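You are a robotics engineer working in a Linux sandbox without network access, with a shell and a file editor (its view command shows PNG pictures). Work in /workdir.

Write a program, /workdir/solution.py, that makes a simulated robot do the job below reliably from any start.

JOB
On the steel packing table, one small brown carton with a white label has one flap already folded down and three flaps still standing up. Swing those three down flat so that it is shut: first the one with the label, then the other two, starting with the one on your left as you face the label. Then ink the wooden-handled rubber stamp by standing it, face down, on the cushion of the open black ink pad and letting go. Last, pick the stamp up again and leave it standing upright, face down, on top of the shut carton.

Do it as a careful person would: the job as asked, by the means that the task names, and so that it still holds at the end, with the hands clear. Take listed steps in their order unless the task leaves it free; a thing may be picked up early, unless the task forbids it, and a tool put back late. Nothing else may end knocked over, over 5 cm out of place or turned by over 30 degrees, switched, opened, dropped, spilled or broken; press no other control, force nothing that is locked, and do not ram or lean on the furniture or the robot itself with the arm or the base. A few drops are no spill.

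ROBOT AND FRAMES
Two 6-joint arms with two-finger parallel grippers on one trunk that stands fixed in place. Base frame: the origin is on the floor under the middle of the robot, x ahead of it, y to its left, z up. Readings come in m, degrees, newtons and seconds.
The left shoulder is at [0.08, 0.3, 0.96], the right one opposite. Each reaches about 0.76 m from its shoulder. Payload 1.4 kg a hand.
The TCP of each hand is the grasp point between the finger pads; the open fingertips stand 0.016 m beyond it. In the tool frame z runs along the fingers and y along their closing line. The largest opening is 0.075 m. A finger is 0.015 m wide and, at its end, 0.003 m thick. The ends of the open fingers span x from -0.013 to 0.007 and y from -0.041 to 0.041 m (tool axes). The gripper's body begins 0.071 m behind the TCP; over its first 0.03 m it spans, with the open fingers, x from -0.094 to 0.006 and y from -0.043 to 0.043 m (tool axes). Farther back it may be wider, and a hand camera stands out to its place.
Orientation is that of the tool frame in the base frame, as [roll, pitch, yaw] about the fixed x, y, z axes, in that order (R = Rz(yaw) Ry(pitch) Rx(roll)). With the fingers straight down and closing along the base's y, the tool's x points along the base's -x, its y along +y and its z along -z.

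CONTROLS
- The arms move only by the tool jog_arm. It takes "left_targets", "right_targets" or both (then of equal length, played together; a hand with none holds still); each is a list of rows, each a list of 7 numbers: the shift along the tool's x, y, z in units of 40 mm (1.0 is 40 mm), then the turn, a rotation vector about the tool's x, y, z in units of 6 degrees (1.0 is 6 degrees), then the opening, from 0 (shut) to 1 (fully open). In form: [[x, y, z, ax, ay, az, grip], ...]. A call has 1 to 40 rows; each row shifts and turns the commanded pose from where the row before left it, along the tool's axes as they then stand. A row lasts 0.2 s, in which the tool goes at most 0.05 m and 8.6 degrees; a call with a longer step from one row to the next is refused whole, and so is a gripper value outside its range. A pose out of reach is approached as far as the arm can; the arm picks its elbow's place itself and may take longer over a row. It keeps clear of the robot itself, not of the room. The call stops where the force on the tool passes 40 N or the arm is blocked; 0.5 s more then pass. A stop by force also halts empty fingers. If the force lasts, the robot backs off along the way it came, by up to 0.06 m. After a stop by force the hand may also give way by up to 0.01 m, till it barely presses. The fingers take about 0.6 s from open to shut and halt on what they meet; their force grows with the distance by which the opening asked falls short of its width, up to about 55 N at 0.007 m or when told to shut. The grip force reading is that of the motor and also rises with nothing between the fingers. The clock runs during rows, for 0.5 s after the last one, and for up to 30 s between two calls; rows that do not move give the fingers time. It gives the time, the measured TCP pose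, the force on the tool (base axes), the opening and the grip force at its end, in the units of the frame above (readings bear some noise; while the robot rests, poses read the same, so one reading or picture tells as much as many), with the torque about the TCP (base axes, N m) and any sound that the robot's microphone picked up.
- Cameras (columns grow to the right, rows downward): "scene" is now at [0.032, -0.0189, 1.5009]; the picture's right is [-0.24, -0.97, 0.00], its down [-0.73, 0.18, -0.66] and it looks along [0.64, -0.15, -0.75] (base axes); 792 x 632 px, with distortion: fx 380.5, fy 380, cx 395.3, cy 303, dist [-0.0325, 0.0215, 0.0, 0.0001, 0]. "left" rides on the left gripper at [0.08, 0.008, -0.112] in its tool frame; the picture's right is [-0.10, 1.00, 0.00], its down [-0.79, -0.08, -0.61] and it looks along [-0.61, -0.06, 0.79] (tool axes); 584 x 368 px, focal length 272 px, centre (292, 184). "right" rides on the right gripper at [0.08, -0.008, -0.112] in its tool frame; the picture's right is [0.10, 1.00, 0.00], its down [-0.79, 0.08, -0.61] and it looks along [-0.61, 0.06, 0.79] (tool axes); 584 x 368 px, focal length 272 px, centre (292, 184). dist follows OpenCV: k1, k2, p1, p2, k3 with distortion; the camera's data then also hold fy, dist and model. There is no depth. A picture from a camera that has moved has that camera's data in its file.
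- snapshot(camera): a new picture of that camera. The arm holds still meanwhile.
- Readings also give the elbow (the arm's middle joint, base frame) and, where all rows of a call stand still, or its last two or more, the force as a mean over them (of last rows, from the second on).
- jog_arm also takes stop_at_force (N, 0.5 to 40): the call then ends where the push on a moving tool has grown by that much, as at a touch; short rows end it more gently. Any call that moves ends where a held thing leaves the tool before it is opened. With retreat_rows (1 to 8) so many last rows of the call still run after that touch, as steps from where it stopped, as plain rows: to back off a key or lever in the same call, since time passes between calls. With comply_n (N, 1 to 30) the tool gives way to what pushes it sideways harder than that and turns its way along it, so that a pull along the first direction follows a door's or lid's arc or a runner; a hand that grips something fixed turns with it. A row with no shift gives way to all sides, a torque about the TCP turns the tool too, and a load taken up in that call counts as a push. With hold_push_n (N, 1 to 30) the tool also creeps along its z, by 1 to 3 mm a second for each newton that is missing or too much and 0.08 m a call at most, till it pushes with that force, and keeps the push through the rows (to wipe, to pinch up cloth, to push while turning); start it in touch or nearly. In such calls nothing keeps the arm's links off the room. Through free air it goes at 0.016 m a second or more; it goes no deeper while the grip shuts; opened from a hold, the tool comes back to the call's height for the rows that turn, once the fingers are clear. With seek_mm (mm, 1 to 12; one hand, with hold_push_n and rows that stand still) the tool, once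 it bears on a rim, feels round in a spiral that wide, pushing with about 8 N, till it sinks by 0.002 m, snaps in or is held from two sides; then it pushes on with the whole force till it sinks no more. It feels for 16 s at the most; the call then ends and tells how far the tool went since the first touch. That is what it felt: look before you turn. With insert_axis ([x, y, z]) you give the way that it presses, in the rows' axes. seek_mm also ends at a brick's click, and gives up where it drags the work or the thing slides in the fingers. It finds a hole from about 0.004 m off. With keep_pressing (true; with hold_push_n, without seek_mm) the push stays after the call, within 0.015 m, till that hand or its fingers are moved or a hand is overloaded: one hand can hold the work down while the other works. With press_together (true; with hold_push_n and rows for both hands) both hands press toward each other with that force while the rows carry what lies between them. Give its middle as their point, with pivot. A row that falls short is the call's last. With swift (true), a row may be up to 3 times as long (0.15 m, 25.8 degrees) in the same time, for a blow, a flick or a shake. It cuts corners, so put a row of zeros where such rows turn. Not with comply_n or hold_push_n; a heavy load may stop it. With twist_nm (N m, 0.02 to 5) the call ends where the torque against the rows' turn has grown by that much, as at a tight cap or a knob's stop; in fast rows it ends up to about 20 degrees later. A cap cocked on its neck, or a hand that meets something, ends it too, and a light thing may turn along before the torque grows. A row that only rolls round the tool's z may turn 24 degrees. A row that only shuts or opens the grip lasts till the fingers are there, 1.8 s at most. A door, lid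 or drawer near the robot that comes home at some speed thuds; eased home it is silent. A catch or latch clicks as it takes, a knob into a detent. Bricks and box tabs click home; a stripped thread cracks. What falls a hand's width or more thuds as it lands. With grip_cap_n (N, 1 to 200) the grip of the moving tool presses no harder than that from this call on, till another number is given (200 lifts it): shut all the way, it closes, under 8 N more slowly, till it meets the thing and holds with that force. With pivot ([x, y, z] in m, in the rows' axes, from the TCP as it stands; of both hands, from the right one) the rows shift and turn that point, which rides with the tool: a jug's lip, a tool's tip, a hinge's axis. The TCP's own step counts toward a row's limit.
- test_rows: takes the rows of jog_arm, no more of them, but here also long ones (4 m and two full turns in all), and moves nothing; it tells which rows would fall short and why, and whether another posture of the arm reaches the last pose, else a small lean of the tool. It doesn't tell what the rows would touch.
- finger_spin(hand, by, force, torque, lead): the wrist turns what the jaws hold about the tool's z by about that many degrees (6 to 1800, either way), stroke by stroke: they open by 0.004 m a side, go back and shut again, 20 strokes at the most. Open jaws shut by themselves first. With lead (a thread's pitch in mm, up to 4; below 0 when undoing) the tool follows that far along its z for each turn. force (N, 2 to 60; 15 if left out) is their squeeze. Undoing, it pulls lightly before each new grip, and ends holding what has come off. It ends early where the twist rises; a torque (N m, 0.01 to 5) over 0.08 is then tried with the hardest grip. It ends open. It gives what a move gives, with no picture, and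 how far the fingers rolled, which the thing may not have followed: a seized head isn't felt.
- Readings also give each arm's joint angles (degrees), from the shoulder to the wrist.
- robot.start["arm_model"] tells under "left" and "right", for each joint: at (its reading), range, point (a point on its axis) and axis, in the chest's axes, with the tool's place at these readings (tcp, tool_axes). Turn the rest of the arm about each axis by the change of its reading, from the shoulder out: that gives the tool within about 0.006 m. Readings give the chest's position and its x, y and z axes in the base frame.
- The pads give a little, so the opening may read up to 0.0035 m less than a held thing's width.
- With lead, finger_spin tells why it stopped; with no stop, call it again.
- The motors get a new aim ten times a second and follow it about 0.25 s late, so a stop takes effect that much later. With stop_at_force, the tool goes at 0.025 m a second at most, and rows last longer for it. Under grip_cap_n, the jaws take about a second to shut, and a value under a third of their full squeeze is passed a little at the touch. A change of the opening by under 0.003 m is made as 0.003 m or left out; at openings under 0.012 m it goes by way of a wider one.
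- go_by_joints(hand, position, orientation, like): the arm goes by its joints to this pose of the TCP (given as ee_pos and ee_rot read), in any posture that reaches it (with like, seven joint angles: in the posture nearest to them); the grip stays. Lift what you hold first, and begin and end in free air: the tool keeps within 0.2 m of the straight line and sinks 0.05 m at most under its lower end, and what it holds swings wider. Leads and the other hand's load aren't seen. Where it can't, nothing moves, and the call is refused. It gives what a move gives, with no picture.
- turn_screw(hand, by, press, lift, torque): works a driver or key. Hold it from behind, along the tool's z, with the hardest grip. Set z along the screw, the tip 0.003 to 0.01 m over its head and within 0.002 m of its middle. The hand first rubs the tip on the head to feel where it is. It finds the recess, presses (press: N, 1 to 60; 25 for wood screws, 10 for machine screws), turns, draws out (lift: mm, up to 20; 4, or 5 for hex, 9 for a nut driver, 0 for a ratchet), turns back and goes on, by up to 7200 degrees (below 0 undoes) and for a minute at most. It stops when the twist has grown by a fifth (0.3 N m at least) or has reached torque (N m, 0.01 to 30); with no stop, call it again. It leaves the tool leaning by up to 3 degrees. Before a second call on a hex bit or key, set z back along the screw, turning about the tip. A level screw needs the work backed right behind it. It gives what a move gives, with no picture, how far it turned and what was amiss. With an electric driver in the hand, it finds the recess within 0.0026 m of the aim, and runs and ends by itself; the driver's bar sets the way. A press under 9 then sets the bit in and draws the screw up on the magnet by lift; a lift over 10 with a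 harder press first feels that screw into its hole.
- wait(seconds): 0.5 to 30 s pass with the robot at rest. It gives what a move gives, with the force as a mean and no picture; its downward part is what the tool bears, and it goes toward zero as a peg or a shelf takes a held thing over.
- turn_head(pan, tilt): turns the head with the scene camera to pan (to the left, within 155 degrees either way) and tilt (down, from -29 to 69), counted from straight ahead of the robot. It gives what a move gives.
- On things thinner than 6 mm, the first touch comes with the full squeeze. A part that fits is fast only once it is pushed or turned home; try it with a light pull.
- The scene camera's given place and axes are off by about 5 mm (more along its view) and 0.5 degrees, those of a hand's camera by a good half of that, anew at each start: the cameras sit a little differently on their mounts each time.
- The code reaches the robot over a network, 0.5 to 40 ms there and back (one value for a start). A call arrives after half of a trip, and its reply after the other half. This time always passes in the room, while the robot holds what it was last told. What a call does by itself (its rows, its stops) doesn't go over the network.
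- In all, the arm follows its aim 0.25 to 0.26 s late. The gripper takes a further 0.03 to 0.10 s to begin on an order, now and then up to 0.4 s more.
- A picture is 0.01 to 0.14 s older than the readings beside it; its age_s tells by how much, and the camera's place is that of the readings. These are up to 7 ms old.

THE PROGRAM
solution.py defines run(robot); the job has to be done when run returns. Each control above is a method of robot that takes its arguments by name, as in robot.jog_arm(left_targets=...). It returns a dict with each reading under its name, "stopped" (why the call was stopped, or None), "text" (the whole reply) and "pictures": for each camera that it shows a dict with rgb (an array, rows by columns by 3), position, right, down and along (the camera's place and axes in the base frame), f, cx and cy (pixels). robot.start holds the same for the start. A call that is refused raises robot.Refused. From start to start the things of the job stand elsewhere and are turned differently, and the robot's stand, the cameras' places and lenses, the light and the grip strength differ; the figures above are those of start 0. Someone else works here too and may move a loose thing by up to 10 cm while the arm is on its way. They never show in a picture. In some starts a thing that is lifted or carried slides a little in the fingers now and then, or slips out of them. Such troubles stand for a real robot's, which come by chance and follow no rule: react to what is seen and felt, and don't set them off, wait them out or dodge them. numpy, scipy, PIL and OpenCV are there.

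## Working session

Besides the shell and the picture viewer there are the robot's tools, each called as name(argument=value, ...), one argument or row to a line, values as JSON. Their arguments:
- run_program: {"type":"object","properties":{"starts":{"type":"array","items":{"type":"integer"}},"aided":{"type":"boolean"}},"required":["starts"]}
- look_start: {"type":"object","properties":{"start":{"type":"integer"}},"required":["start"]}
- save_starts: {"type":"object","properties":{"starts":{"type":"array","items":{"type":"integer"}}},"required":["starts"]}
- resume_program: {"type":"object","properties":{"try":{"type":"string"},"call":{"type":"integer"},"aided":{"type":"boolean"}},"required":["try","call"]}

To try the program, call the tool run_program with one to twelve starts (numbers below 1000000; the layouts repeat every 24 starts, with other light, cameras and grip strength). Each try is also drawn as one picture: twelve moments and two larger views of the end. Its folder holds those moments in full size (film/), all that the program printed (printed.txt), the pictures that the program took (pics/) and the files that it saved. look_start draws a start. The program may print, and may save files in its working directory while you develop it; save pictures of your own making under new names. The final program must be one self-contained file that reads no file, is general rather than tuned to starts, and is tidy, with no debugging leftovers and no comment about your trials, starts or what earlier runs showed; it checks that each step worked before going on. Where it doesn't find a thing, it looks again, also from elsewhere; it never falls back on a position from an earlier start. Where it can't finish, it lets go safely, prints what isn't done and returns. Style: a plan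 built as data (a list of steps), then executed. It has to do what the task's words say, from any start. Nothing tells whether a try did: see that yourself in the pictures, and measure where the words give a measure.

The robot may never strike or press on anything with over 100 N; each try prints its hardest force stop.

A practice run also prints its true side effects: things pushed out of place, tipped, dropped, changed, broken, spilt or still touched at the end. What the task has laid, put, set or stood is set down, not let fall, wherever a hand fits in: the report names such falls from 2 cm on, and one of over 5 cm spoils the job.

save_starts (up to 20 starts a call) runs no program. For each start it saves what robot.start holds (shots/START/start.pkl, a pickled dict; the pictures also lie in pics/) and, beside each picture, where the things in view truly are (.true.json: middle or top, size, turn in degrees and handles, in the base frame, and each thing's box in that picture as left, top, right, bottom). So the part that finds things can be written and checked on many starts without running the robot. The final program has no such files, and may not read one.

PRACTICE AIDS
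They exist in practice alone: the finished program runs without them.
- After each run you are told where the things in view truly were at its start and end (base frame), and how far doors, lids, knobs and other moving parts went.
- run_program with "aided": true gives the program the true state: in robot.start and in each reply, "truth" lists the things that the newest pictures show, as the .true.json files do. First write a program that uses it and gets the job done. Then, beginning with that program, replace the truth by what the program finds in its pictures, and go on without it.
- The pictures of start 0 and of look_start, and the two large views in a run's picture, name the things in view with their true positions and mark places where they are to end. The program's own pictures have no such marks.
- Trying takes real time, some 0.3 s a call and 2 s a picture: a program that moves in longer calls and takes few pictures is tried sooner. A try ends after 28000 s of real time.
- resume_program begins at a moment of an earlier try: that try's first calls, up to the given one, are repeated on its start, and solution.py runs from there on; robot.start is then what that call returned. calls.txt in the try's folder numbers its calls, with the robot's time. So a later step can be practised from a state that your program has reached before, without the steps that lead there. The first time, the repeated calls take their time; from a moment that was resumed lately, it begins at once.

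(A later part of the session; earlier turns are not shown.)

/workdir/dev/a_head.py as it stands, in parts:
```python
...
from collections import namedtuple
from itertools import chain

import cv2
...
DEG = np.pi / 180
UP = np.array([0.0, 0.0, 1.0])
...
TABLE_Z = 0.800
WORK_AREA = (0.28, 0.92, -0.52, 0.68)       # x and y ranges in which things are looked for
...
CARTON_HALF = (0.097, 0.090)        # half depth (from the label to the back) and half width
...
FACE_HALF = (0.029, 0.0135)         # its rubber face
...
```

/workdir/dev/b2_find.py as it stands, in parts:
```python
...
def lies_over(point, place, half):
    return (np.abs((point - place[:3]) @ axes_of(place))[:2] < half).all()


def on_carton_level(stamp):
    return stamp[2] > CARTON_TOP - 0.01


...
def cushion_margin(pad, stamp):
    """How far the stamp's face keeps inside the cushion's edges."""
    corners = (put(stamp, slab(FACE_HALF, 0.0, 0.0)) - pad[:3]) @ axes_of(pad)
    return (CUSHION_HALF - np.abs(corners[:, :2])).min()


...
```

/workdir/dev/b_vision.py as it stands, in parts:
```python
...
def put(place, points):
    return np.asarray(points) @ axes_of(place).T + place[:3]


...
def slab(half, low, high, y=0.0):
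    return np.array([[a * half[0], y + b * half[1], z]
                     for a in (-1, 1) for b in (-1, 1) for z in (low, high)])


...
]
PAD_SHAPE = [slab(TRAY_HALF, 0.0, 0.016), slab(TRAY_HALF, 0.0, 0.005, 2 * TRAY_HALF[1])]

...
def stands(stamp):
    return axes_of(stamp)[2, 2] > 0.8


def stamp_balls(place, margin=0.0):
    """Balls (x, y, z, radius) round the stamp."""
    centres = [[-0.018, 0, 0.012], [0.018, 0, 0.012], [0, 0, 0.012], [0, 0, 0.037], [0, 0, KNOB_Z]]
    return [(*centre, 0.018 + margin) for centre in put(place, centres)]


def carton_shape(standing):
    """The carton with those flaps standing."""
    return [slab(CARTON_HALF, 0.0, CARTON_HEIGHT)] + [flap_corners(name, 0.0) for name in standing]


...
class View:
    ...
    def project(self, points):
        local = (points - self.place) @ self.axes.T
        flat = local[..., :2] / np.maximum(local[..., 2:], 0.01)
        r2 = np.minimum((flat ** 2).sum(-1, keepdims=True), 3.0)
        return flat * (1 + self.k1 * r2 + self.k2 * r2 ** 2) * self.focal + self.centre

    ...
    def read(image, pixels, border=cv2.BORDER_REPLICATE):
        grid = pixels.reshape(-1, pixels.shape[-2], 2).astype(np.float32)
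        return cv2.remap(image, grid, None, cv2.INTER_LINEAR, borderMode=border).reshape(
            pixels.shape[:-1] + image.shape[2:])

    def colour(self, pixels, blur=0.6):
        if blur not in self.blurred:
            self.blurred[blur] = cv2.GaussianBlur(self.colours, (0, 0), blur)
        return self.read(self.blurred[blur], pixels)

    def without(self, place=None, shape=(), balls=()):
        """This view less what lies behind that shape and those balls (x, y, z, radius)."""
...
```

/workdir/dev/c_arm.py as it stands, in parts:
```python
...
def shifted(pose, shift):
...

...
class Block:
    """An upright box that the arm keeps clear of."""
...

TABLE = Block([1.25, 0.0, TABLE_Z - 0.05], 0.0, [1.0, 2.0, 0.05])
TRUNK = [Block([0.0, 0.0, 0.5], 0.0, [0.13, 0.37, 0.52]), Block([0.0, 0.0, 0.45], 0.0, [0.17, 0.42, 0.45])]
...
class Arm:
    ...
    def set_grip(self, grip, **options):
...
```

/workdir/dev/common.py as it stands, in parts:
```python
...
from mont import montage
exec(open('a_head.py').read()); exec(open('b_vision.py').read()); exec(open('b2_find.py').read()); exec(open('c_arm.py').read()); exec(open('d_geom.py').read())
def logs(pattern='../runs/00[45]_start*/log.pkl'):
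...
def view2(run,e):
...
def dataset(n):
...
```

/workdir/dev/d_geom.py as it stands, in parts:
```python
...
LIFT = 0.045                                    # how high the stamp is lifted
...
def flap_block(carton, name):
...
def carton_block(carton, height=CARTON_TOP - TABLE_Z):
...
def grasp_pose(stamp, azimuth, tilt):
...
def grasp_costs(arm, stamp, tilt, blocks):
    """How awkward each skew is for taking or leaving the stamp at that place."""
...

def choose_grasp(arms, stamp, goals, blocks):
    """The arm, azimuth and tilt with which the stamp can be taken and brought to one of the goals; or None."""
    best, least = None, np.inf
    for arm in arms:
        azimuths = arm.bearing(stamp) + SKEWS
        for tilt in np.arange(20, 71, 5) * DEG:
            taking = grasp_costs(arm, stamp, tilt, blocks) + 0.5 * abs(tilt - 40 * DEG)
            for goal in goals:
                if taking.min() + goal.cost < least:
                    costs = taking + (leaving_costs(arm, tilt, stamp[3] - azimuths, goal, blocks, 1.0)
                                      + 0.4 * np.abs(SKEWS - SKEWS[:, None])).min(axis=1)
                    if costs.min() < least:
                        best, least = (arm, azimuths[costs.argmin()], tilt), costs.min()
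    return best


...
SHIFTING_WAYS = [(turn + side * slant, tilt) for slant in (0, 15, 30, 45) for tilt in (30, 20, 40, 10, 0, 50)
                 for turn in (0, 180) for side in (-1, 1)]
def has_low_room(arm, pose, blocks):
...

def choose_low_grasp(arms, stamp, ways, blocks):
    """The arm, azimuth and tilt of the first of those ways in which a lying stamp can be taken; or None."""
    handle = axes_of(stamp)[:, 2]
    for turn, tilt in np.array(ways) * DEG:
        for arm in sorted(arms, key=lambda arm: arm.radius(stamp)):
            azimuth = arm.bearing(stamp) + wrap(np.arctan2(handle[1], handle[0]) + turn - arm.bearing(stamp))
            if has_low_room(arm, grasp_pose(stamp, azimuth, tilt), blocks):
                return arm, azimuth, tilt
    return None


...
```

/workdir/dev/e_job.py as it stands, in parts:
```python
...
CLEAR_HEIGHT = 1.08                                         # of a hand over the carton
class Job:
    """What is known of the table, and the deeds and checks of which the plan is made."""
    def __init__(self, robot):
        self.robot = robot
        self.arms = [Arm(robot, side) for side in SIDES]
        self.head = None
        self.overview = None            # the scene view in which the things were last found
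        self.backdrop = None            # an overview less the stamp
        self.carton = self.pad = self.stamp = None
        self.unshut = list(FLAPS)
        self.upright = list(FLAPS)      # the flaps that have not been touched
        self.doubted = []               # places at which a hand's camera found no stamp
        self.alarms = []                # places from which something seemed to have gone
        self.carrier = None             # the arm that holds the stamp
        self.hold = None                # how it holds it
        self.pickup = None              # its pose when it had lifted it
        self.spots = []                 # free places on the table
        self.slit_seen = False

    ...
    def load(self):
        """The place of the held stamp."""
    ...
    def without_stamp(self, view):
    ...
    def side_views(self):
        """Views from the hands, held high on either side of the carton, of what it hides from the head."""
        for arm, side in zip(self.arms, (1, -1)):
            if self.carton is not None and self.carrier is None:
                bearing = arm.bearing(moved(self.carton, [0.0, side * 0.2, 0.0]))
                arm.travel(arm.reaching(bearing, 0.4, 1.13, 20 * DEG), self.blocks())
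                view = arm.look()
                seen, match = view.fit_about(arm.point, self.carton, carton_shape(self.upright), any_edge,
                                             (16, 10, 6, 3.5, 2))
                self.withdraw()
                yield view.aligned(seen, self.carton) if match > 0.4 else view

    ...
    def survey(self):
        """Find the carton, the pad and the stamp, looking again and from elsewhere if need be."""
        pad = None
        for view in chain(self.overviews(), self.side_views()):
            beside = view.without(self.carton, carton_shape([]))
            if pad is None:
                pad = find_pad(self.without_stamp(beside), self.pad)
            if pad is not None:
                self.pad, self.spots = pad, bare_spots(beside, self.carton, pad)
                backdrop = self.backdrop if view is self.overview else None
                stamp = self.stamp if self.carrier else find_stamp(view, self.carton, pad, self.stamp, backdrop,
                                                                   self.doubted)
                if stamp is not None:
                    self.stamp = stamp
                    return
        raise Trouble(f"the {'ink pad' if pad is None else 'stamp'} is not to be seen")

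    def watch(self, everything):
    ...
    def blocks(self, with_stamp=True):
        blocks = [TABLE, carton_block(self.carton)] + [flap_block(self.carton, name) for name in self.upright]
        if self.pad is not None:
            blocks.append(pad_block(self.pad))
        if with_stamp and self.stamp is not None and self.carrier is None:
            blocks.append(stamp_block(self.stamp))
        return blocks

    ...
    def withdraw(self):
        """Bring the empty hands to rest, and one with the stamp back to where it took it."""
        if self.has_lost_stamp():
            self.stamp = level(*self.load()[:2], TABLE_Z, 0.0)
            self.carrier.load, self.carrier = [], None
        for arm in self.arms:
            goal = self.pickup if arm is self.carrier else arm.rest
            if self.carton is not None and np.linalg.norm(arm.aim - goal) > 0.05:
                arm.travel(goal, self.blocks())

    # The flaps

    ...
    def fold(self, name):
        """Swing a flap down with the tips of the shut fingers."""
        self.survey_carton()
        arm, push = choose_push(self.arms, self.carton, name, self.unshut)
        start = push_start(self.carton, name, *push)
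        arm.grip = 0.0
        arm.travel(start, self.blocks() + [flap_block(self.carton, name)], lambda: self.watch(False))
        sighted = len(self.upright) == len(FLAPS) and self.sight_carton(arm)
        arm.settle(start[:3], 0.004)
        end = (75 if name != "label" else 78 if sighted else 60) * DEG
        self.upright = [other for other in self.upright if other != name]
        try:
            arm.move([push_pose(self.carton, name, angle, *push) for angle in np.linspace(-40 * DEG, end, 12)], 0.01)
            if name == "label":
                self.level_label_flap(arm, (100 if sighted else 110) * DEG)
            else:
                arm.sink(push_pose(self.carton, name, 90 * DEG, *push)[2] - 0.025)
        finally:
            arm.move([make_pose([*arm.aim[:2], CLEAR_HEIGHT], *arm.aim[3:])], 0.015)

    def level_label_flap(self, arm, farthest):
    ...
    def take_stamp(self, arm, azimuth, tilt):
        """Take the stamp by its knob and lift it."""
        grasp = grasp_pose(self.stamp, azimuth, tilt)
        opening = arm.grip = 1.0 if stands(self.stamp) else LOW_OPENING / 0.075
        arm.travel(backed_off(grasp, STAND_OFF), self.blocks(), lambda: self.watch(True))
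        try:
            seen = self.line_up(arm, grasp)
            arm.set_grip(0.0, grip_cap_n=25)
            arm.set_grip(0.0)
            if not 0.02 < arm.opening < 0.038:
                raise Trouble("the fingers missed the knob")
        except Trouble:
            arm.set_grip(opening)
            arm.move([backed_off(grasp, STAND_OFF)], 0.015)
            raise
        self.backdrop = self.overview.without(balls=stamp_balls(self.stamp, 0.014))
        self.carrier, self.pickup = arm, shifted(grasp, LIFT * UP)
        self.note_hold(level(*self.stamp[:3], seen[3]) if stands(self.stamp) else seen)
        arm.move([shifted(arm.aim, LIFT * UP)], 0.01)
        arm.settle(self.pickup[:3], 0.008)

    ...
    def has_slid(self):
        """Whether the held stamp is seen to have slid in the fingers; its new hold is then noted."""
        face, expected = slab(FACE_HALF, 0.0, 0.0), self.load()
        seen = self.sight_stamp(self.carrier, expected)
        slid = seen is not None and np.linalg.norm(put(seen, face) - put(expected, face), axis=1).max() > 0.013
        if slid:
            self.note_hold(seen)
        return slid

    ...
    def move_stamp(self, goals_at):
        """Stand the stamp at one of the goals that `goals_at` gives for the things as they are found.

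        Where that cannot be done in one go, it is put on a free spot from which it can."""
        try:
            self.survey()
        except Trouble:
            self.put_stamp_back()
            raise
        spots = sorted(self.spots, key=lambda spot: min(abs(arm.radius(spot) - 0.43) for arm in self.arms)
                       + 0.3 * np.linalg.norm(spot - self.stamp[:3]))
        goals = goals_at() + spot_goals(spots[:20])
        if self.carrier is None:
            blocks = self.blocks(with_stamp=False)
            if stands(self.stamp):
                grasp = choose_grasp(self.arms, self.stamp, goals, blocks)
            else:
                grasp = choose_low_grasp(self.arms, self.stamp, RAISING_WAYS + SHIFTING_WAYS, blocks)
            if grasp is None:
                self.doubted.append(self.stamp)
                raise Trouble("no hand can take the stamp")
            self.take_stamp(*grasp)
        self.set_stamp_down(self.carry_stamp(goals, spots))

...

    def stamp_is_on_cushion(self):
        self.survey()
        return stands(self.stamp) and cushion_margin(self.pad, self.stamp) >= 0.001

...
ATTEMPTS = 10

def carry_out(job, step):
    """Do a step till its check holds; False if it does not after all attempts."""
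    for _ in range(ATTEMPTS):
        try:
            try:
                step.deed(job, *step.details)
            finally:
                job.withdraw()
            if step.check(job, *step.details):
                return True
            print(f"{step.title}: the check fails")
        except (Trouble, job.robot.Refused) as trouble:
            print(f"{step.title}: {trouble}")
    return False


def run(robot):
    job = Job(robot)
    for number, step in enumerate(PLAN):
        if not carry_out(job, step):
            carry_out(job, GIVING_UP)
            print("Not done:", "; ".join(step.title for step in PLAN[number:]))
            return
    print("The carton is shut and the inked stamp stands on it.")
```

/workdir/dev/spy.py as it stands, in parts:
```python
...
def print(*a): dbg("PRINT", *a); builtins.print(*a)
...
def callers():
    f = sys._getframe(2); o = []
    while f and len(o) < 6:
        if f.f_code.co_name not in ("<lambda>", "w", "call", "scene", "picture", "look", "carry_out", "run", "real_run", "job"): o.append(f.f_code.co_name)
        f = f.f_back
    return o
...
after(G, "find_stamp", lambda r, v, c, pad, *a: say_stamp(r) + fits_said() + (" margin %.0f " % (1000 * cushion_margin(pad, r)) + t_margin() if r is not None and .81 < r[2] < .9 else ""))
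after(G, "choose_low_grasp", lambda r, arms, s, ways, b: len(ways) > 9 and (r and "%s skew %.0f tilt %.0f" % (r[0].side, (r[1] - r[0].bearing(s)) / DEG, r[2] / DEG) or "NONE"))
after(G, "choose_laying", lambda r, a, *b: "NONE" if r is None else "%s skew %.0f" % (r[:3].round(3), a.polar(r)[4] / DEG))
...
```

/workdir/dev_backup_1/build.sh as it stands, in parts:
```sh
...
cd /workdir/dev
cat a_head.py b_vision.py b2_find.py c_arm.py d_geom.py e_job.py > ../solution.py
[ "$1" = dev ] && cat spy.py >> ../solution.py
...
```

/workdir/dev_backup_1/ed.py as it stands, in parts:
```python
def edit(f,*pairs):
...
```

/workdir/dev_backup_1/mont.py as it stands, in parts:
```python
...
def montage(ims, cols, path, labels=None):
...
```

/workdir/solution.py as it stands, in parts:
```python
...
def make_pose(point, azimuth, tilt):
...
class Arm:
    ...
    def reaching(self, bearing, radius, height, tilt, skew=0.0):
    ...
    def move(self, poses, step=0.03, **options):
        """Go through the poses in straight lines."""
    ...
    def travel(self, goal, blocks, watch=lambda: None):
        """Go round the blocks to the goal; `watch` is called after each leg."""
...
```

```bash
cd /workdir/dev && python - <<'EOF'
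from ed import edit
edit('a_head.py',("from itertools import chain\n","from contextlib import suppress\nfrom itertools import chain\n"))
edit('e_job.py',("arm.reaching(bearing, 0.4, 1.13, 20 * DEG)","arm.reaching(bearing, 0.33, 1.06, 20 * DEG)"),
("""            arm.move([make_pose([*arm.aim[:2], CLEAR_HEIGHT], *arm.aim[3:])], 0.015)
""","""            with suppress(Trouble):         # as high as the arm reaches will do
                arm.move([make_pose([*arm.aim[:2], CLEAR_HEIGHT], *arm.aim[3:])], 0.015)
"""),
("""    def stamp_is_on_cushion(self):
        self.survey()
        return stands(self.stamp) and cushion""","""    def stamp_stands_free(self):
        if self.carrier is not None:
            return False
        self.survey()
        return stands(self.stamp)

    def stamp_is_on_cushion(self):
        return self.stamp_stands_free() and cushion"""),
("""        self.survey()
        face = put(self.stamp, slab(FACE_HALF, 0.0, 0.0))
        return (stands(self.stamp) and on_carton_level(self.stamp)
                and all(lies_over(corner, self.carton, CARTON_HALF) for corner in face))
""","""        return (self.stamp_stands_free() and on_carton_level(self.stamp)
                and all(lies_over(corner, self.carton, CARTON_HALF) for corner in put(self.stamp, FACE)))
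"""),
("face, expected = slab(FACE_HALF, 0.0, 0.0), self.load()","expected = self.load()"),
("put(seen, face) - put(expected, face)","put(seen, FACE) - put(expected, FACE)"),
(("def carry_out(","def run("),'''def carry_out(job, step):
    """Do a step and withdraw the hands till its check holds; False if it does not after all attempts."""
    def tried(action, *details):
        try:
            return action(job, *details)
        except (Trouble, job.robot.Refused) as trouble:
            print(f"{step.title}: {trouble}")
            return False

    for _ in range(ATTEMPTS):
        tried(step.deed, *step.details)
        if tried(Job.withdraw) and tried(step.check, *step.details):
            return True
        print(f"{step.title}: not yet done")
    return False


'''),
("""                arm.travel(goal, self.blocks())
""","""                arm.travel(goal, self.blocks())
        return True
"""))
edit('b_vision.py',("PAD_SHAPE = [","FACE = slab(FACE_HALF, 0.0, 0.0)\nPAD_SHAPE = ["))
edit('b2_find.py',("put(stamp, slab(FACE_HALF, 0.0, 0.0))","put(stamp, FACE)"))
edit('spy.py',('"carry_out", "run"','"carry_out", "tried", "run"'))
EOF
./build.sh dev && echo 'DROPS += [False]; HIDE += [1]' >> ../solution.py; grep -n "" ../runs/016_start9/calls.txt | sed -n '50,75p' | cut -c1-100
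```

```text
1586 ../solution.py
50:50 104.2 s jog_arm
51:51 105.2 s jog_arm
52:52 106.1 s jog_arm
53:53 107.0 s jog_arm
54:54 107.9 s jog_arm
55:55 108.9 s jog_arm
56:56 110.4 s jog_arm
57:57 112.2 s jog_arm
58:58 116.9 s jog_arm
59:59 117.0 s snapshot
60:60 124.3 s snapshot
61:61 135.4 s jog_arm
62:62 135.5 s snapshot
63:63 140.9 s jog_arm
64:64 141.9 s jog_arm
65:65 142.8 s jog_arm
66:66 143.7 s jog_arm
67:67 144.6 s jog_arm
68:68 145.6 s jog_arm
69:69 146.5 s jog_arm
70:70 147.4 s jog_arm
71:71 148.3 s jog_arm
72:72 149.3 s jog_arm
73:73 150.8 s jog_arm
74:74 152.0 s jog_arm
75:75 156.9 s jog_arm
```

run_program(
  starts=[0,2,9],
  aided=true,
)

```text
start 0: the program ran to its end; ended at 719 s after 238 calls; force stops 9, the hardest at 40 N; side effects: stamp tipped; stamp was dropped, not set down; rubber stamp was let fall 6 cm into its place; picture: runs/017_start0/film.png
truly, at the start (base frame, m): printed parcel carton front flap middle [0.418, -0.287, 1.048], turned to -1.7 degrees (shut 90.0, open -10.0); printed parcel carton left flap middle [0.512, -0.195, 1.049], turned to -0.0 degrees (shut 90.0, open -10.0); printed parcel carton right flap middle [0.52, -0.372, 1.049], turned to -1.0 degrees (shut 90.0, open -10.0); rubber stamp middle [0.41, -0.118, 0.839], turned -29.0 degrees; ink pad top [0.564, -0.038, 0.814], turned -90.0 degrees; printed parcel carton middle [0.516, -0.283, 0.901], turned -88.0 degrees; snack catalogue middle [0.404, 0.187, 0.811], turned -88.0 degrees; snack catalogue middle [0.404, 0.184, 0.807], turned -87.0 degrees; snack catalogue middle [0.404, 0.181, 0.802], turned -85.0 degrees; long parcel carton left flap middle [0.482, -0.664, 1.049], turned to 1.4 degrees (shut 90.0, open -10.0); long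 parcel carton front flap middle [0.379, -0.76, 1.047], turned to -10.0 degrees (shut 90.0, open -10.0); printed parcel carton back flap middle [0.563, -0.281, 0.999], turned to 90.0 degrees (shut 90.0, open -10.0); can of sweet red beans middle [0.558, -0.281, 0.861], turned -90.0 degrees; long parcel carton middle [0.489, -0.751, 0.901], turned -85.0 degrees
truly, at the end (base frame, m): printed parcel carton front flap middle [0.469, -0.285, 0.998], turned to 91.1 degrees (shut 90.0, open -10.0); printed parcel carton left flap middle [0.515, -0.242, 1.002], turned to 90.2 degrees (shut 90.0, open -10.0); printed parcel carton right flap middle [0.518, -0.324, 1.003], turned to 88.2 degrees (shut 90.0, open -10.0); rubber stamp middle [0.438, 0.037, 0.816], turned 43.0 degrees; ink pad top [0.564, -0.038, 0.814], turned -90.0 degrees; printed parcel carton middle [0.516, -0.283, 0.901], turned -88.0 degrees; long parcel carton front flap middle [0.379, -0.76, 1.047], turned to -10.0 degrees (shut 90.0, open -10.0); long parcel carton left flap middle [0.482, -0.664, 1.049], turned to 1.4 degrees (shut 90.0, open -10.0); chocolate bar middle [0.43, 0.74, 0.807], turned 0.0 degrees; long parcel carton middle [0.489, -0.751, 0.901], turned -85.0 degrees; chocolate bar middle [0.43, 0.84, 0.807], turned 0.0 degrees; long parcel carton back flap middle [0.598, -0.742, 1.048], turned to -7.0 degrees (shut 90.0, open -10.0)
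truly, parts that move: printed parcel carton front flap turns from 90 (shut) to -10 (open) degrees: -1.7 at the start, -1.7 to 91.1 on the way, 91.1 at the end; printed parcel carton left flap turns from 90 (shut) to -10 (open) degrees: -0 at the start, -0 to 90.2 on the way, 90.2 at the end; printed parcel carton right flap turns from 90 (shut) to -10 (open) degrees: -1 at the start, -1 to 88.2 on the way, 88.2 at the end; long parcel carton left flap turns from 90 (shut) to -10 (open) degrees: 1.4 at the start, 1.4 to 1.4 on the way, 1.4 at the end; long parcel carton front flap turns from 90 (shut) to -10 (open) degrees: -10 at the start, -10 to -10 on the way, -10 at the end; printed parcel carton back flap turns from 90 (shut) to -10 (open) degrees: 90 at the start, 90 to 90.2 on the way, 90.2 at the end; long parcel carton back flap turns from 90 (shut) to -10 (open) degrees: -7 at the start, -7 to -7 on the way, -7 at the end; long parcel carton right flap turns from 90 (shut) to -10 (open) degrees: 0 at the start, 0 to 0 on the way, 0 at the end
 stop); the commanded pose is now the measured one
stand the stamp on the ink pad's cushion: not yet done
stand the stamp on the ink pad's cushion: the left arm did not get there: stopped in row 2 (left hand): the force on the tool passed its limit at 40 N (the readings are from after the stop); the commanded pose is now the measured one
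stand the stamp on the ink pad's cushion: not yet done
stand the stamp on the ink pad's cushion: the left arm did not get there: stopped in row 3 (left hand): the force on the tool passed its limit at 40 N (the readings are from after the stop); the commanded pose is now the measured one
stand the stamp on the ink pad's cushion: not yet done
stand the stamp on the ink pad's cushion: the left arm did not get there: stopped in row 3 (left hand): the force on the tool passed its limit at 40 N (the readings are from after the stop); the commanded pose is now the measured one
stand the stamp on the ink pad's cushion: not yet done
stand the stamp on the ink pad's cushion: the left arm did not get there: stopped in row 2 (left hand): the force on the tool passed its limit at 40 N (the readings are from after the stop); the commanded pose is now the measured one
stand the stamp on the ink pad's cushion: not yet done
stand the stamp on the ink pad's cushion: the left arm did not get there: stopped in row 3 (left hand): the force on the tool passed its limit at 40 N (the readings are from after the stop); the commanded pose is now the measured one
stand the stamp on the ink pad's cushion: not yet done
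stand the stamp on the ink pad's cushion: the left arm did not get there: stopped in row 2 (left hand): the force on the tool passed its limit at 40 N (the readings are from after the stop); the commanded pose is now the measured one
stand the stamp on the ink pad's cushion: not yet done
stand the stamp on the ink pad's cushion: the left arm did not get there: stopped in row 3 (left hand): the force on the tool passed its limit at 40 N (the readings are from after the stop); the commanded pose is now the measured one
stand the stamp on the ink pad's cushion: not yet done
stand the stamp on the ink pad's cushion: the left arm did not get there: stopped in row 3 (left hand): the force on the tool passed its limit at 40 N (the readings are from after the stop); the commanded pose is now the measured one
stand the stamp on the ink pad's cushion: not yet done
Not done: stand the stamp on the ink pad's cushion; stand the stamp on the carton

start 2: the program ran to its end; ended at 449 s after 187 calls; force stops 0; side effects: none; picture: runs/017_start2/film.png
truly, at the start (base frame, m): printed parcel carton front flap middle [0.558, -0.039, 1.048], turned to -1.7 degrees (shut 90.0, open -10.0); printed parcel carton left flap middle [0.652, 0.053, 1.049], turned to -0.0 degrees (shut 90.0, open -10.0); printed parcel carton right flap middle [0.66, -0.124, 1.049], turned to -1.0 degrees (shut 90.0, open -10.0); rubber stamp middle [0.591, 0.118, 0.839], turned -137.0 degrees; ink pad top [0.753, 0.263, 0.814], turned -101.0 degrees; printed parcel carton middle [0.656, -0.035, 0.901], turned -88.0 degrees; snack catalogue middle [0.544, 0.429, 0.802], turned -85.0 degrees; snack catalogue middle [0.544, 0.432, 0.807], turned -87.0 degrees; snack catalogue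 middle [0.544, 0.435, 0.811], turned -88.0 degrees; long parcel carton left flap middle [0.532, -0.614, 1.049], turned to 1.4 degrees (shut 90.0, open -10.0); ink pad middle [0.789, 0.256, 0.808], turned -101.0 degrees; long parcel carton middle [0.539, -0.701, 0.901], turned -85.0 degrees; printed parcel carton back flap middle [0.703, -0.033, 0.999], turned to 90.0 degrees (shut 90.0, open -10.0)
truly, at the end (base frame, m): printed parcel carton front flap middle [0.609, -0.037, 0.997], turned to 92.6 degrees (shut 90.0, open -10.0); printed parcel carton left flap middle [0.654, 0.006, 1.002], turned to 90.2 degrees (shut 90.0, open -10.0); printed parcel carton right flap middle [0.658, -0.076, 1.004], turned to 88.1 degrees (shut 90.0, open -10.0); rubber stamp middle [0.606, 0.012, 1.042], turned -126.0 degrees; ink pad top [0.753, 0.263, 0.814], turned -101.0 degrees; printed parcel carton middle [0.656, -0.035, 0.901], turned -88.0 degrees; long parcel carton front flap middle [0.429, -0.71, 1.047], turned to -10.0 degrees (shut 90.0, open -10.0); long parcel carton left flap middle [0.532, -0.614, 1.049], turned to 1.4 degrees (shut 90.0, open -10.0); long parcel carton middle [0.539, -0.701, 0.901], turned -85.0 degrees; chocolate bar middle [0.48, 0.79, 0.807], turned 0.0 degrees; snack catalogue middle [0.544, 0.435, 0.811], turned -88.0 degrees; snack catalogue middle [0.544, 0.432, 0.807], turned -87.0 degrees; snack catalogue middle [0.544, 0.429, 0.802], turned -85.0 degrees
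truly, parts that move: printed parcel carton front flap turns from 90 (shut) to -10 (open) degrees: -1.7 at the start, -1.7 to 92.6 on the way, 92.6 at the end; printed parcel carton left flap turns from 90 (shut) to -10 (open) degrees: -0 at the start, -0 to 90.2 on the way, 90.2 at the end; printed parcel carton right flap turns from 90 (shut) to -10 (open) degrees: -1 at the start, -1 to 88.2 on the way, 88.1 at the end; long parcel carton left flap turns from 90 (shut) to -10 (open) degrees: 1.4 at the start, 1.4 to 1.4 on the way, 1.4 at the end; printed parcel carton back flap turns from 90 (shut) to -10 (open) degrees: 90 at the start, 90 to 90.3 on the way, 90.3 at the end; rice cracker case front flap turns from 90 (shut) to -10 (open) degrees: 97.2 at the start, 97.2 to 97.2 on the way, 97.2 at the end; rice cracker case right flap turns from 90 (shut) to -10 (open) degrees: 26.9 at the start, 26.9 to 26.9 on the way, 26.9 at the end; rice cracker case left flap turns from 90 (shut) to -10 (open) degrees: -43.9 at the start, -43.9 to -43.9 on the way, -43.9 at the end
stand the stamp on the ink pad's cushion: dev drop
stand the stamp on the ink pad's cushion: not yet done
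The carton is shut and the inked stamp stands on it.

start 9: the program ran to its end; ended at 2200 s after 348 calls; force stops 0; side effects: none; picture: runs/017_start9/film.png
truly, at the start (base frame, m): printed parcel carton front flap middle [0.468, -0.043, 1.048], turned to -1.7 degrees (shut 90.0, open -10.0); printed parcel carton left flap middle [0.562, 0.049, 1.049], turned to -0.0 degrees (shut 90.0, open -10.0); printed parcel carton right flap middle [0.57, -0.128, 1.049], turned to -1.0 degrees (shut 90.0, open -10.0); rubber stamp middle [0.399, 0.264, 0.839], turned -106.0 degrees; ink pad top [0.629, 0.234, 0.814], turned 151.0 degrees; printed parcel carton middle [0.566, -0.039, 0.901], turned -88.0 degrees; snack catalogue middle [0.454, 0.426, 0.802], turned -85.0 degrees; snack catalogue middle [0.454, 0.429, 0.807], turned -87.0 degrees; snack catalogue middle [0.454, 0.432, 0.811], turned -88.0 degrees; ink pad middle [0.612, 0.202, 0.808], turned 151.0 degrees; printed parcel carton back flap middle [0.613, -0.037, 0.999], turned to 90.0 degrees (shut 90.0, open -10.0); long parcel carton left flap middle [0.532, -0.664, 1.049], turned to 1.4 degrees (shut 90.0, open -10.0)
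truly, at the end (base frame, m): printed parcel carton front flap middle [0.519, -0.041, 0.995], turned to 94.5 degrees (shut 90.0, open -10.0); printed parcel carton left flap middle [0.565, 0.002, 1.002], turned to 90.2 degrees (shut 90.0, open -10.0); printed parcel carton right flap middle [0.568, -0.08, 1.003], turned to 88.2 degrees (shut 90.0, open -10.0); rubber stamp middle [0.399, 0.264, 0.839], turned -106.0 degrees; ink pad top [0.629, 0.234, 0.814], turned 151.0 degrees; printed parcel carton middle [0.566, -0.039, 0.901], turned -88.0 degrees; long parcel carton front flap middle [0.429, -0.76, 1.047], turned to -10.0 degrees (shut 90.0, open -10.0); snack catalogue middle [0.454, 0.432, 0.811], turned -88.0 degrees; snack catalogue middle [0.454, 0.429, 0.807], turned -87.0 degrees; snack catalogue middle [0.454, 0.426, 0.802], turned -85.0 degrees; long parcel carton left flap middle [0.532, -0.664, 1.049], turned to 1.4 degrees (shut 90.0, open -10.0); chocolate bar middle [0.48, 0.74, 0.807], turned 0.0 degrees; long parcel carton middle [0.539, -0.751, 0.901], turned -85.0 degrees; long parcel carton right flap middle [0.547, -0.839, 1.049], turned to 0.0 degrees (shut 90.0, open -10.0)
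truly, parts that move: printed parcel carton front flap turns from 90 (shut) to -10 (open) degrees: -1.7 at the start, -1.7 to 94.5 on the way, 94.5 at the end; printed parcel carton left flap turns from 90 (shut) to -10 (open) degrees: -0 at the start, -0 to 90.2 on the way, 90.2 at the end; printed parcel carton right flap turns from 90 (shut) to -10 (open) degrees: -1 at the start, -1 to 88.3 on the way, 88.2 at the end; printed parcel carton back flap turns from 90 (shut) to -10 (open) degrees: 90 at the start, 90 to 90.2 on the way, 90.2 at the end; long parcel carton left flap turns from 90 (shut) to -10 (open) degrees: 1.4 at the start, 1.4 to 1.4 on the way, 1.4 at the end; long parcel carton front flap turns from 90 (shut) to -10 (open) degrees: -10 at the start, -10 to -10 on the way, -10 at the end; rice cracker case front flap turns from 90 (shut) to -10 (open) degrees: 97.2 at the start, 97.2 to 97.2 on the way, 97.2 at the end; long parcel carton right flap turns from 90 (shut) to -10 (open) degrees: 0 at the start, 0 to 0 on the way, 0 at the end
stand the stamp on the ink pad's cushion: the stamp is not to be seen
stand the stamp on the ink pad's cushion: the stamp is not to be seen
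stand the stamp on the ink pad's cushion: not yet done
stand the stamp on the ink pad's cushion: the stamp is not to be seen
stand the stamp on the ink pad's cushion: the stamp is not to be seen
stand the stamp on the ink pad's cushion: not yet done
stand the stamp on the ink pad's cushion: the stamp is not to be seen
stand the stamp on the ink pad's cushion: the stamp is not to be seen
stand the stamp on the ink pad's cushion: not yet done
stand the stamp on the ink pad's cushion: the stamp is not to be seen
stand the stamp on the ink pad's cushion: the stamp is not to be seen
stand the stamp on the ink pad's cushion: not yet done
stand the stamp on the ink pad's cushion: the stamp is not to be seen
stand the stamp on the ink pad's cushion: the stamp is not to be seen
stand the stamp on the ink pad's cushion: not yet done
stand the stamp on the ink pad's cushion: the stamp is not to be seen
stand the stamp on the ink pad's cushion: the stamp is not to be seen
stand the stamp on the ink pad's cushion: not yet done
stand the stamp on the ink pad's cushion: the stamp is not to be seen
stand the stamp on the ink pad's cushion: the stamp is not to be seen
stand the stamp on the ink pad's cushion: not yet done
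stand the stamp on the ink pad's cushion: the stamp is not to be seen
stand the stamp on the ink pad's cushion: the stamp is not to be seen
stand the stamp on the ink pad's cushion: not yet done
stand the stamp on the ink pad's cushion: the stamp is not to be seen
stand the stamp on the ink pad's cushion: the stamp is not to be seen
stand the stamp on the ink pad's cushion: not yet done
stand the stamp on the ink pad's cushion: the stamp is not to be seen
stand the stamp on the ink pad's cushion: the stamp is not to be seen
stand the stamp on the ink pad's cushion: not yet done
Not done: stand the stamp on the ink pad's cushion; stand the stamp on the carton
```

```bash
cd /workdir/dev && sed -n '/side_flap_angle/,$p' ../runs/017_start0/out.txt | grep -v "best_of\|find_carton\|find_pad\|slit\|side_flap" | sed -n '4,50p' | cut -c1-230
```

```text
  [81] find_stamp stands [150.   0.   0.] mid [ 0.406 -0.124  0.839] err [-4 -6  0] true yaw -29.0 tilt 0 n=12 0.60 L0.43 L0.41 0.39 L0.39 L0.38 (49s)
  [81] choose_grasp left skew 25 tilt 55
  [87] fit_about m 0.62 shift [ 8 -2 -5] turn [-1.  2.  1.] (3s)
  [90] fit_about m 0.58 shift [5 1 0] turn [-2.  1.  1.]
  [92] fit_about m 0.61 shift [-3  1  1] turn [-3. -1.  1.]
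  [92] line_up offset [-12  -5   4] miss [-1  0 -3] (12s)
  [94] set_grip 0.0 knob-read(tool) [ -5  -4 -16] yaw -29 tilt 0 open 0.0290 lag [ 0 -2  5]
  [96] take_stamp knob-read(tool) [ -4  -2 -15] yaw -29 tilt 2 open 0.0290 lag [ -2   1 -12] (31s)
  [96] choose_release [ 0.563 -0.052  0.867] skew -40 tilt 55 lean 55 twist 177 knob [-6  0 -7]
  DEV DROP at [ 0.458 -0.089  0.916]
  [99] set_grip 0.0 knob-read(tool) [154 -13 -35] yaw 43 tilt 89 open 0.0000 lag [ 1 -2  5]
PRINT stand the stamp on the ink pad's cushion: dev drop
  [103] find_stamp LIES [223.   0.  90.] mid [0.435 0.026 0.816] err [ -3 -11   0] true yaw 43.0 tilt 89 n=17 L0.69 L0.61 0.46 0.44 0.39 0.38 margin -94 true margin -127 (50s)
PRINT stand the stamp on the ink pad's cushion: not yet done
  [104] find_stamp LIES [223.   0.  90.] mid [0.435 0.026 0.816] err [ -3 -11   0] true yaw 43.0 tilt 89 n=5 L0.69 L0.69 L0.62 0.34 0.16 margin -93 true margin -127 (4s)
  [104] choose_low_grasp left skew -10 tilt 50
  [108] fit_about m 0.69 shift [-6 -2 -2] turn [-1.  3. -0.]
  [112] fit_about m 0.66 shift [2 3 1] turn [ 1.  4. -0.]
  !!! stopped call 114 stopped in row 1 (left hand): the force on the tool passed its limit at 40 N (the readings are from after the stop); the commanded pose is now the measured one | time_s: 322.6 left_ee_pos: [0.4212, 0.0553, 0
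  [115] set_grip 0.76 knob-read(tool) [-35   0   3] yaw 43 tilt 89 open 0.0566 lag [0 0 0]
PRINT stand the stamp on the ink pad's cushion: the left arm did not get there: stopped in row 1 (left hand): the force on the tool passed its limit at 40 N (the readings are from after the stop); the commanded pose is now the mea
  [118] find_stamp LIES [223.   0.  90.] mid [0.435 0.026 0.816] err [ -3 -11   0] true yaw 43.0 tilt 89 n=5 L0.69 L0.69 L0.61 0.34 0.16 margin -93 true margin -127
PRINT stand the stamp on the ink pad's cushion: not yet done
  [119] find_stamp LIES [223.   0.  90.] mid [0.435 0.026 0.816] err [ -3 -11   0] true yaw 43.0 tilt 89 n=5 L0.69 L0.69 L0.62 0.34 0.17 margin -93 true margin -127 (6s)
  [119] choose_low_grasp left skew -10 tilt 50
  [123] fit_about m 0.69 shift [-1 -4 -1] turn [ 3.  2. -0.]
  [127] fit_about m 0.68 shift [-1  4  2] turn [ 0.  3. -0.]
  [130] fit_about m 0.63 shift [ 17 -20   0] turn [4. 4. 4.]
  !!! stopped call 131 stopped in row 2 (left hand): the force on the tool passed its limit at 40 N (the readings are from after the stop); the commanded pose is now the measured one | time_s: 379.9 left_ee_pos: [0.4241, 0.0516, 0
  [132] set_grip 0.76 knob-read(tool) [-32   0  -1] yaw 43 tilt 89 open 0.0566 lag [0 0 0]
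PRINT stand the stamp on the ink pad's cushion: the left arm did not get there: stopped in row 2 (left hand): the force on the tool passed its limit at 40 N (the readings are from after the stop); the commanded pose is now the mea
  [135] find_stamp LIES [223.   0.  90.] mid [0.435 0.026 0.816] err [ -3 -11   0] true yaw 43.0 tilt 89 n=5 L0.69 L0.69 L0.62 0.34 0.16 margin -93 true margin -127 (3s)
PRINT stand the stamp on the ink pad's cushion: not yet done
  [136] find_stamp LIES [223.   0.  90.] mid [0.435 0.026 0.816] err [ -3 -11   0] true yaw 43.0 tilt 89 n=5 L0.69 L0.69 L0.61 0.31 0.16 margin -93 true margin -127 (3s)
  [136] choose_low_grasp left skew -10 tilt 50
  [138] kept 0.82 stamp
  [140] fit_about m 0.68 shift [-17  18  -2] turn [-0.  3. -0.]
  [142] fit_about m 0.67 shift [0 1 2] turn [ 1.  3. -0.]
  [145] fit_about m 0.61 shift [ 16 -17   0] turn [ 3.  5. -4.]
  !!! stopped call 146 stopped in row 3 (left hand): the force on the tool passed its limit at 40 N (the readings are from after the stop); the commanded pose is now the measured one | time_s: 430.6 left_ee_pos: [0.428, 0.0476, 0.
  [147] set_grip 0.76 knob-read(tool) [-29   0  -5] yaw 43 tilt 89 open 0.0566 lag [0 0 0]
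PRINT stand the stamp on the ink pad's cushion: the left arm did not get there: stopped in row 3 (left hand): the force on the tool passed its limit at 40 N (the readings are from after the stop); the commanded pose is now the mea
  [150] find_stamp LIES [223.   0.  90.] mid [0.435 0.026 0.816] err [ -3 -11   0] true yaw 43.0 tilt 89 n=5 L0.69 L0.69 L0.61 0.34 0.19 margin -93 true margin -127
PRINT stand the stamp on the ink pad's cushion: not yet done
  [151] find_stamp LIES [223.   0.  90.] mid [0.435 0.026 0.816] err [ -3 -11   0] true yaw 43.0 tilt 89 n=5 L0.69 L0.69 L0.61 0.32 0.16 margin -93 true margin -127
  [151] choose_low_grasp left skew -10 tilt 50
  [153] kept 0.85 stamp
```

View /workdir/runs/017_start0/film.png

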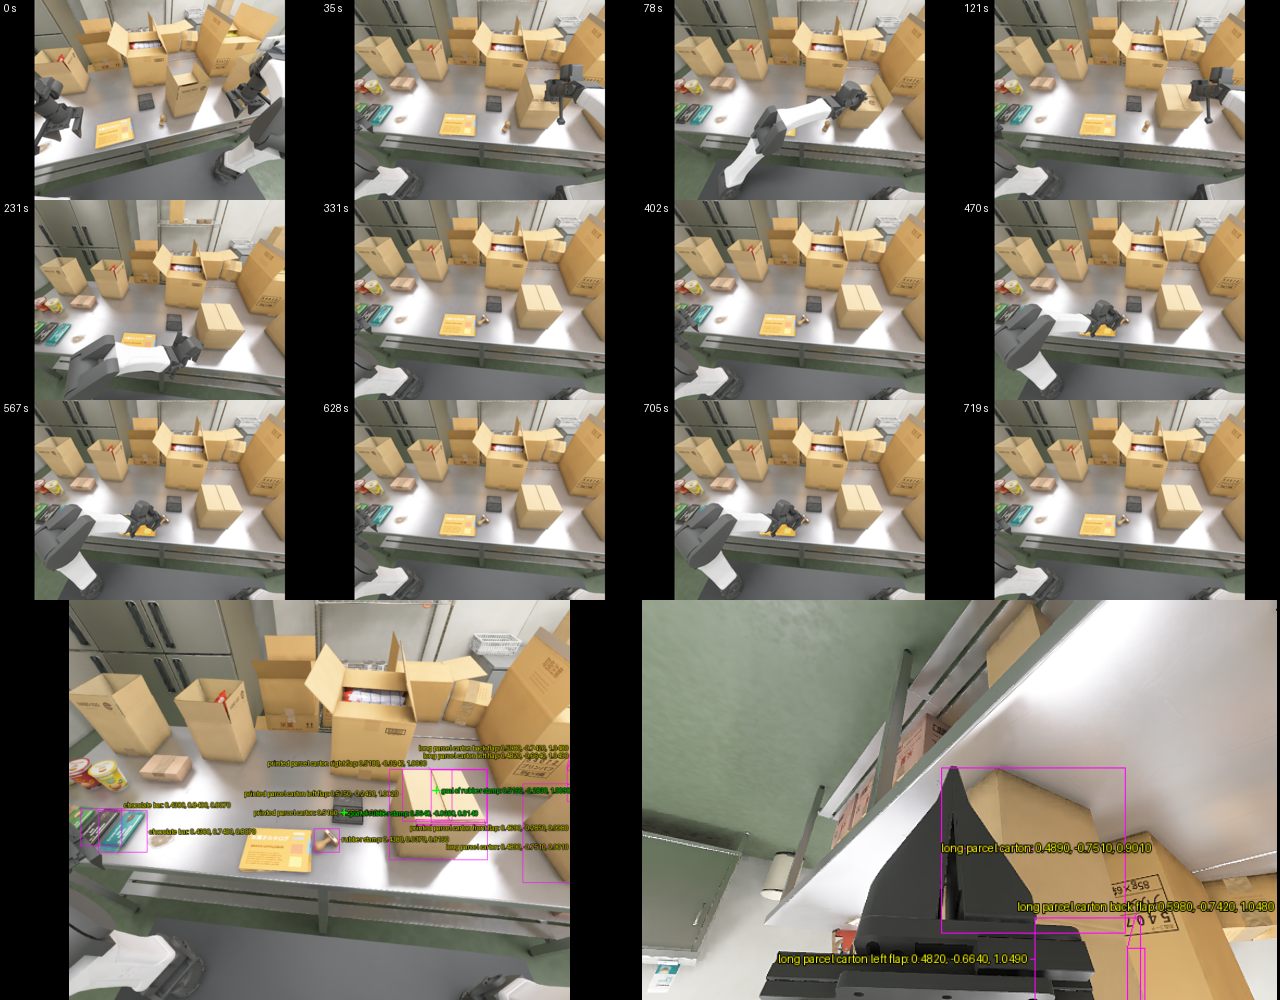

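```bash
cd /workdir/dev && python - <<'EOF'
from ed import edit
edit('c_arm.py',("TABLE = Block(",'''class Clutter:
    """Like a block: the brightly coloured things that a view shows lying on the table."""

    CELL, TOP = 0.005, TABLE_Z + 0.015

    def __init__(self, view):
        x, y = np.meshgrid(np.arange(*WORK_AREA[:2], self.CELL), np.arange(*WORK_AREA[2:], self.CELL), indexing="ij")
        pixels = view.project(np.dstack([x, y, np.full(x.shape, self.TOP)]))
        coloured = np.uint8((view.colour(pixels)[..., 1] > 0.55) & (view.read(view.open, pixels) > 0.5))
        covered = cv2.morphologyEx(coloured, cv2.MORPH_CLOSE, np.ones((11, 11)))
        self.gaps = self.CELL * cv2.distanceTransform(1 - covered, cv2.DIST_L2, 3)

    def distance(self, points):
        cells = np.clip((points[..., :2] - WORK_AREA[::2]) / self.CELL, 0, np.array(self.gaps.shape) - 1).astype(int)
        return np.hypot(self.gaps[cells[..., 0], cells[..., 1]], np.maximum(points[..., 2] - self.TOP, 0.0))


TABLE = Block('''))
edit('d_geom.py',("def choose_grasp(arms, stamp, goals, blocks):",'''def times_failed(failures, arm, azimuth, tilt):
    """How many of the failed grasps (arm, azimuth, tilt) were much like this one."""
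    return sum(np.hypot(azimuth - grasp[1], tilt - grasp[2]) < 12 * DEG for grasp in failures if grasp[0] is arm)


def choose_grasp(arms, stamp, goals, blocks, failures):'''),
("taking = grasp_costs(arm, stamp, tilt, blocks) + 0.5 * abs(tilt - 40 * DEG)","taking = (grasp_costs(arm, stamp, tilt, blocks) + 0.5 * abs(tilt - 40 * DEG)\n                      + times_failed(failures, arm, azimuths, tilt))"),
("def choose_low_grasp(arms, stamp, ways, blocks):","def choose_low_grasp(arms, stamp, ways, blocks, failures=()):"),
("            if has_low_room(arm, grasp_pose(stamp, azimuth, tilt), blocks):","            if (not times_failed(failures, arm, azimuth, tilt)\n                    and has_low_room(arm, grasp_pose(stamp, azimuth, tilt), blocks)):"))
edit('e_job.py',("""        self.spots = []  ""","""        self.failures = []              # the grasps that have failed since the stamp was last taken
        self.clutter = []
        self.spots = []  """),
("""                    self.stamp = stamp
                    return
""","""                    self.stamp = stamp
                    self.clutter = [Clutter(self.without_stamp(beside))]
                    return
"""),
("blocks = [TABLE, carton_block(self.carton)] + [flap_block(self.carton, name) for name in self.upright]","blocks = [TABLE, carton_block(self.carton), *self.clutter]\n        blocks += [flap_block(self.carton, name) for name in self.upright]"),
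("""        except Trouble:
            arm.set_grip(opening)
""","""        except Trouble:
            self.failures.append((arm, azimuth, tilt))
            arm.set_grip(opening)
"""),
("self.carrier, self.pickup = arm, shifted(grasp, LIFT * UP)","self.carrier, self.pickup, self.failures = arm, shifted(grasp, LIFT * UP), []"),
("choose_grasp(self.arms, self.stamp, goals, blocks)","choose_grasp(self.arms, self.stamp, goals, blocks, self.failures)"),
("RAISING_WAYS + SHIFTING_WAYS, blocks)","RAISING_WAYS + SHIFTING_WAYS, blocks, self.failures)"))
edit('spy.py',("lambda r, arms, s, ways, b: len(ways)","lambda r, arms, s, ways, *b: len(ways)"))
EOF
cat > t_cl.py <<'EOF'
from common import *
S=dataset('S'); seen=set(); ims=[];lab=[]
for e in S:
    if e['run'] in seen or e['state']['stamp'] is None: continue
    seen.add(e['run']); v,A=view2(e['run'],e)
    v=v.without(e['state']['carton'],carton_shape([])).without(balls=stamp_balls(e['state']['stamp'],.008)); c=Clutter(v)
    im=e['pic']['rgb'].copy(); ij=np.argwhere(c.gaps==0); P=np.c_[ij*c.CELL+WORK_AREA[::2],np.full(len(ij),c.TOP)]
    for q in v.project(P).astype(int): cv2.circle(im,tuple(int(x) for x in q),0,(0,0,255),-1)
    ims.append(im[180:480,50:700]); lab.append(e['run'])
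montage(ims[::3][:10],2,'../pics/f0.png',lab[::3][:10])
EOF
python t_cl.py
```

```text
(no output)
```

View /workdir/pics/f0.png

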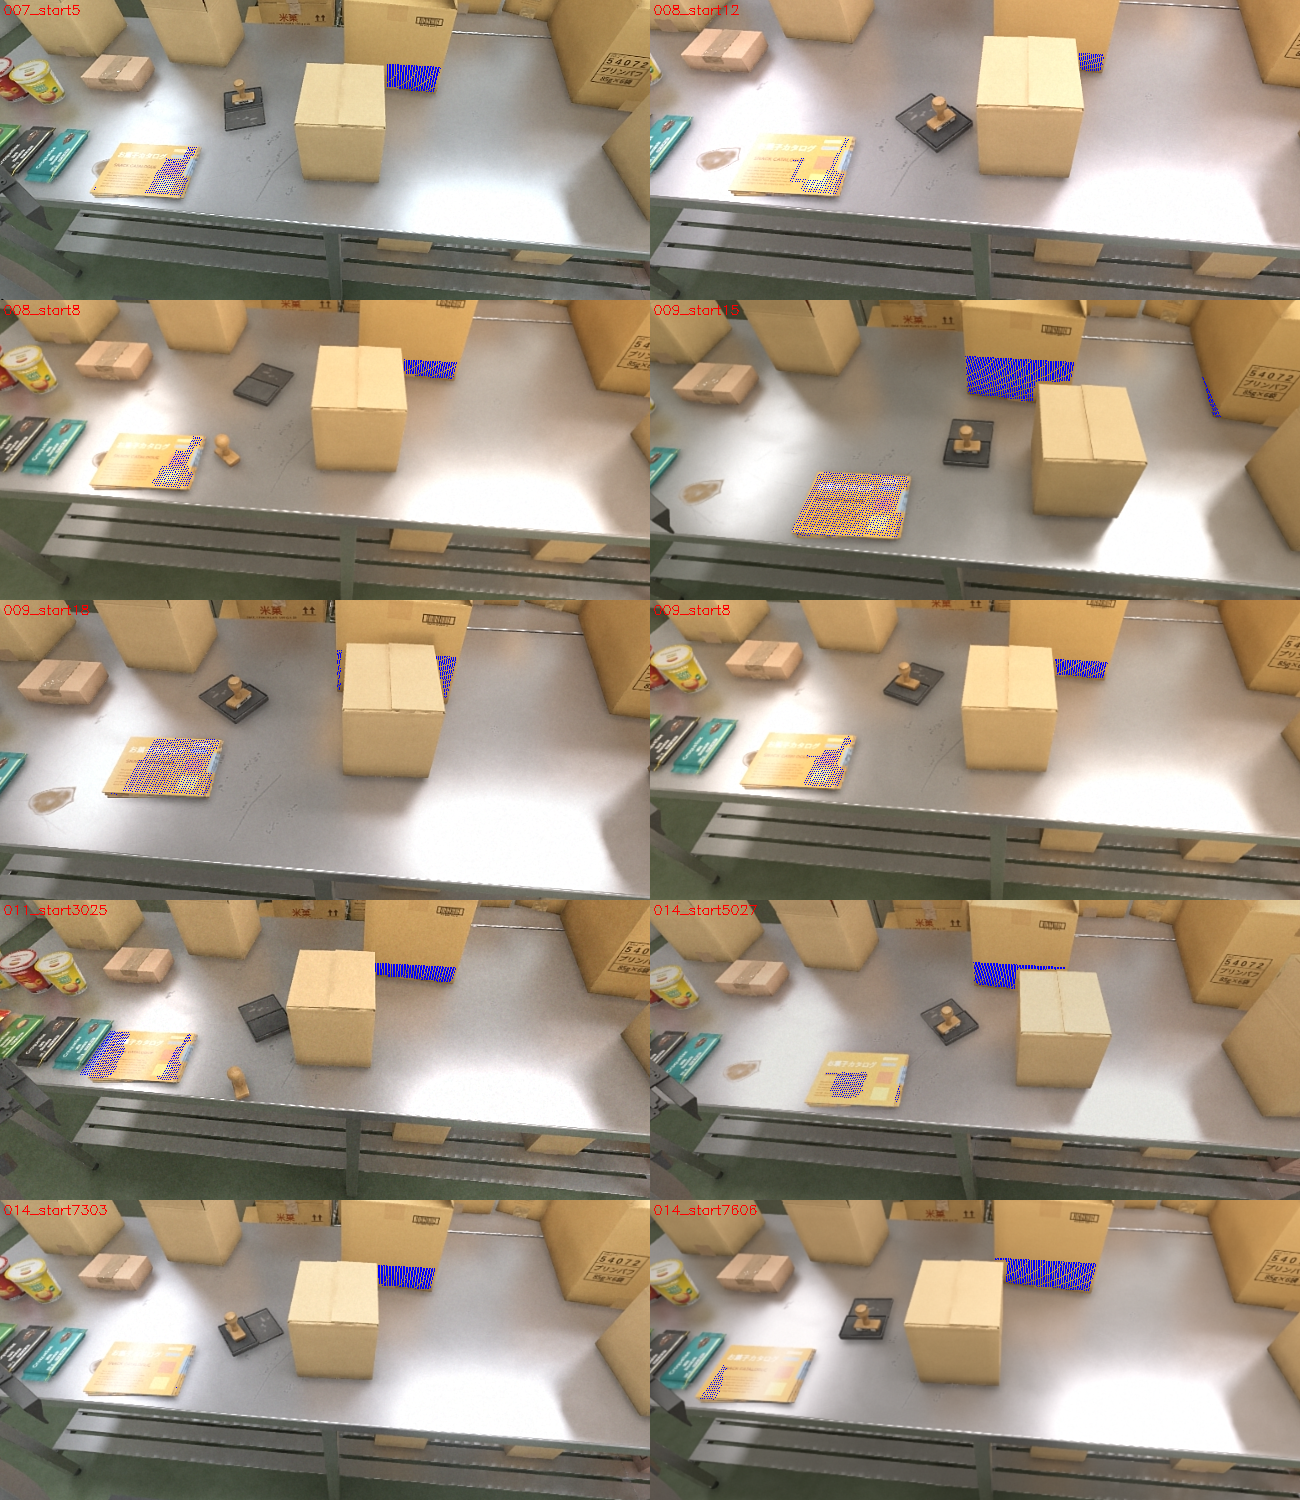

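```bash
cd /workdir/dev && sed -i 's/\[\.\.\., 1\] > 0.55) & (view.read/[..., 1] > 0.27) \& (view.read/; s/the brightly coloured things that/the coloured things that/' c_arm.py && sed -i 's/ims.append(im\[180:480,50:700\])/ims.append(im[200:480,80:580])/; s/montage(ims\[::3\]\[:10\],2,.*/montage(ims[::3][:9],3,"..\/pics\/f0.png",lab[::3][:9])/' t_cl.py && python t_cl.py
```

```text
(no output)
```

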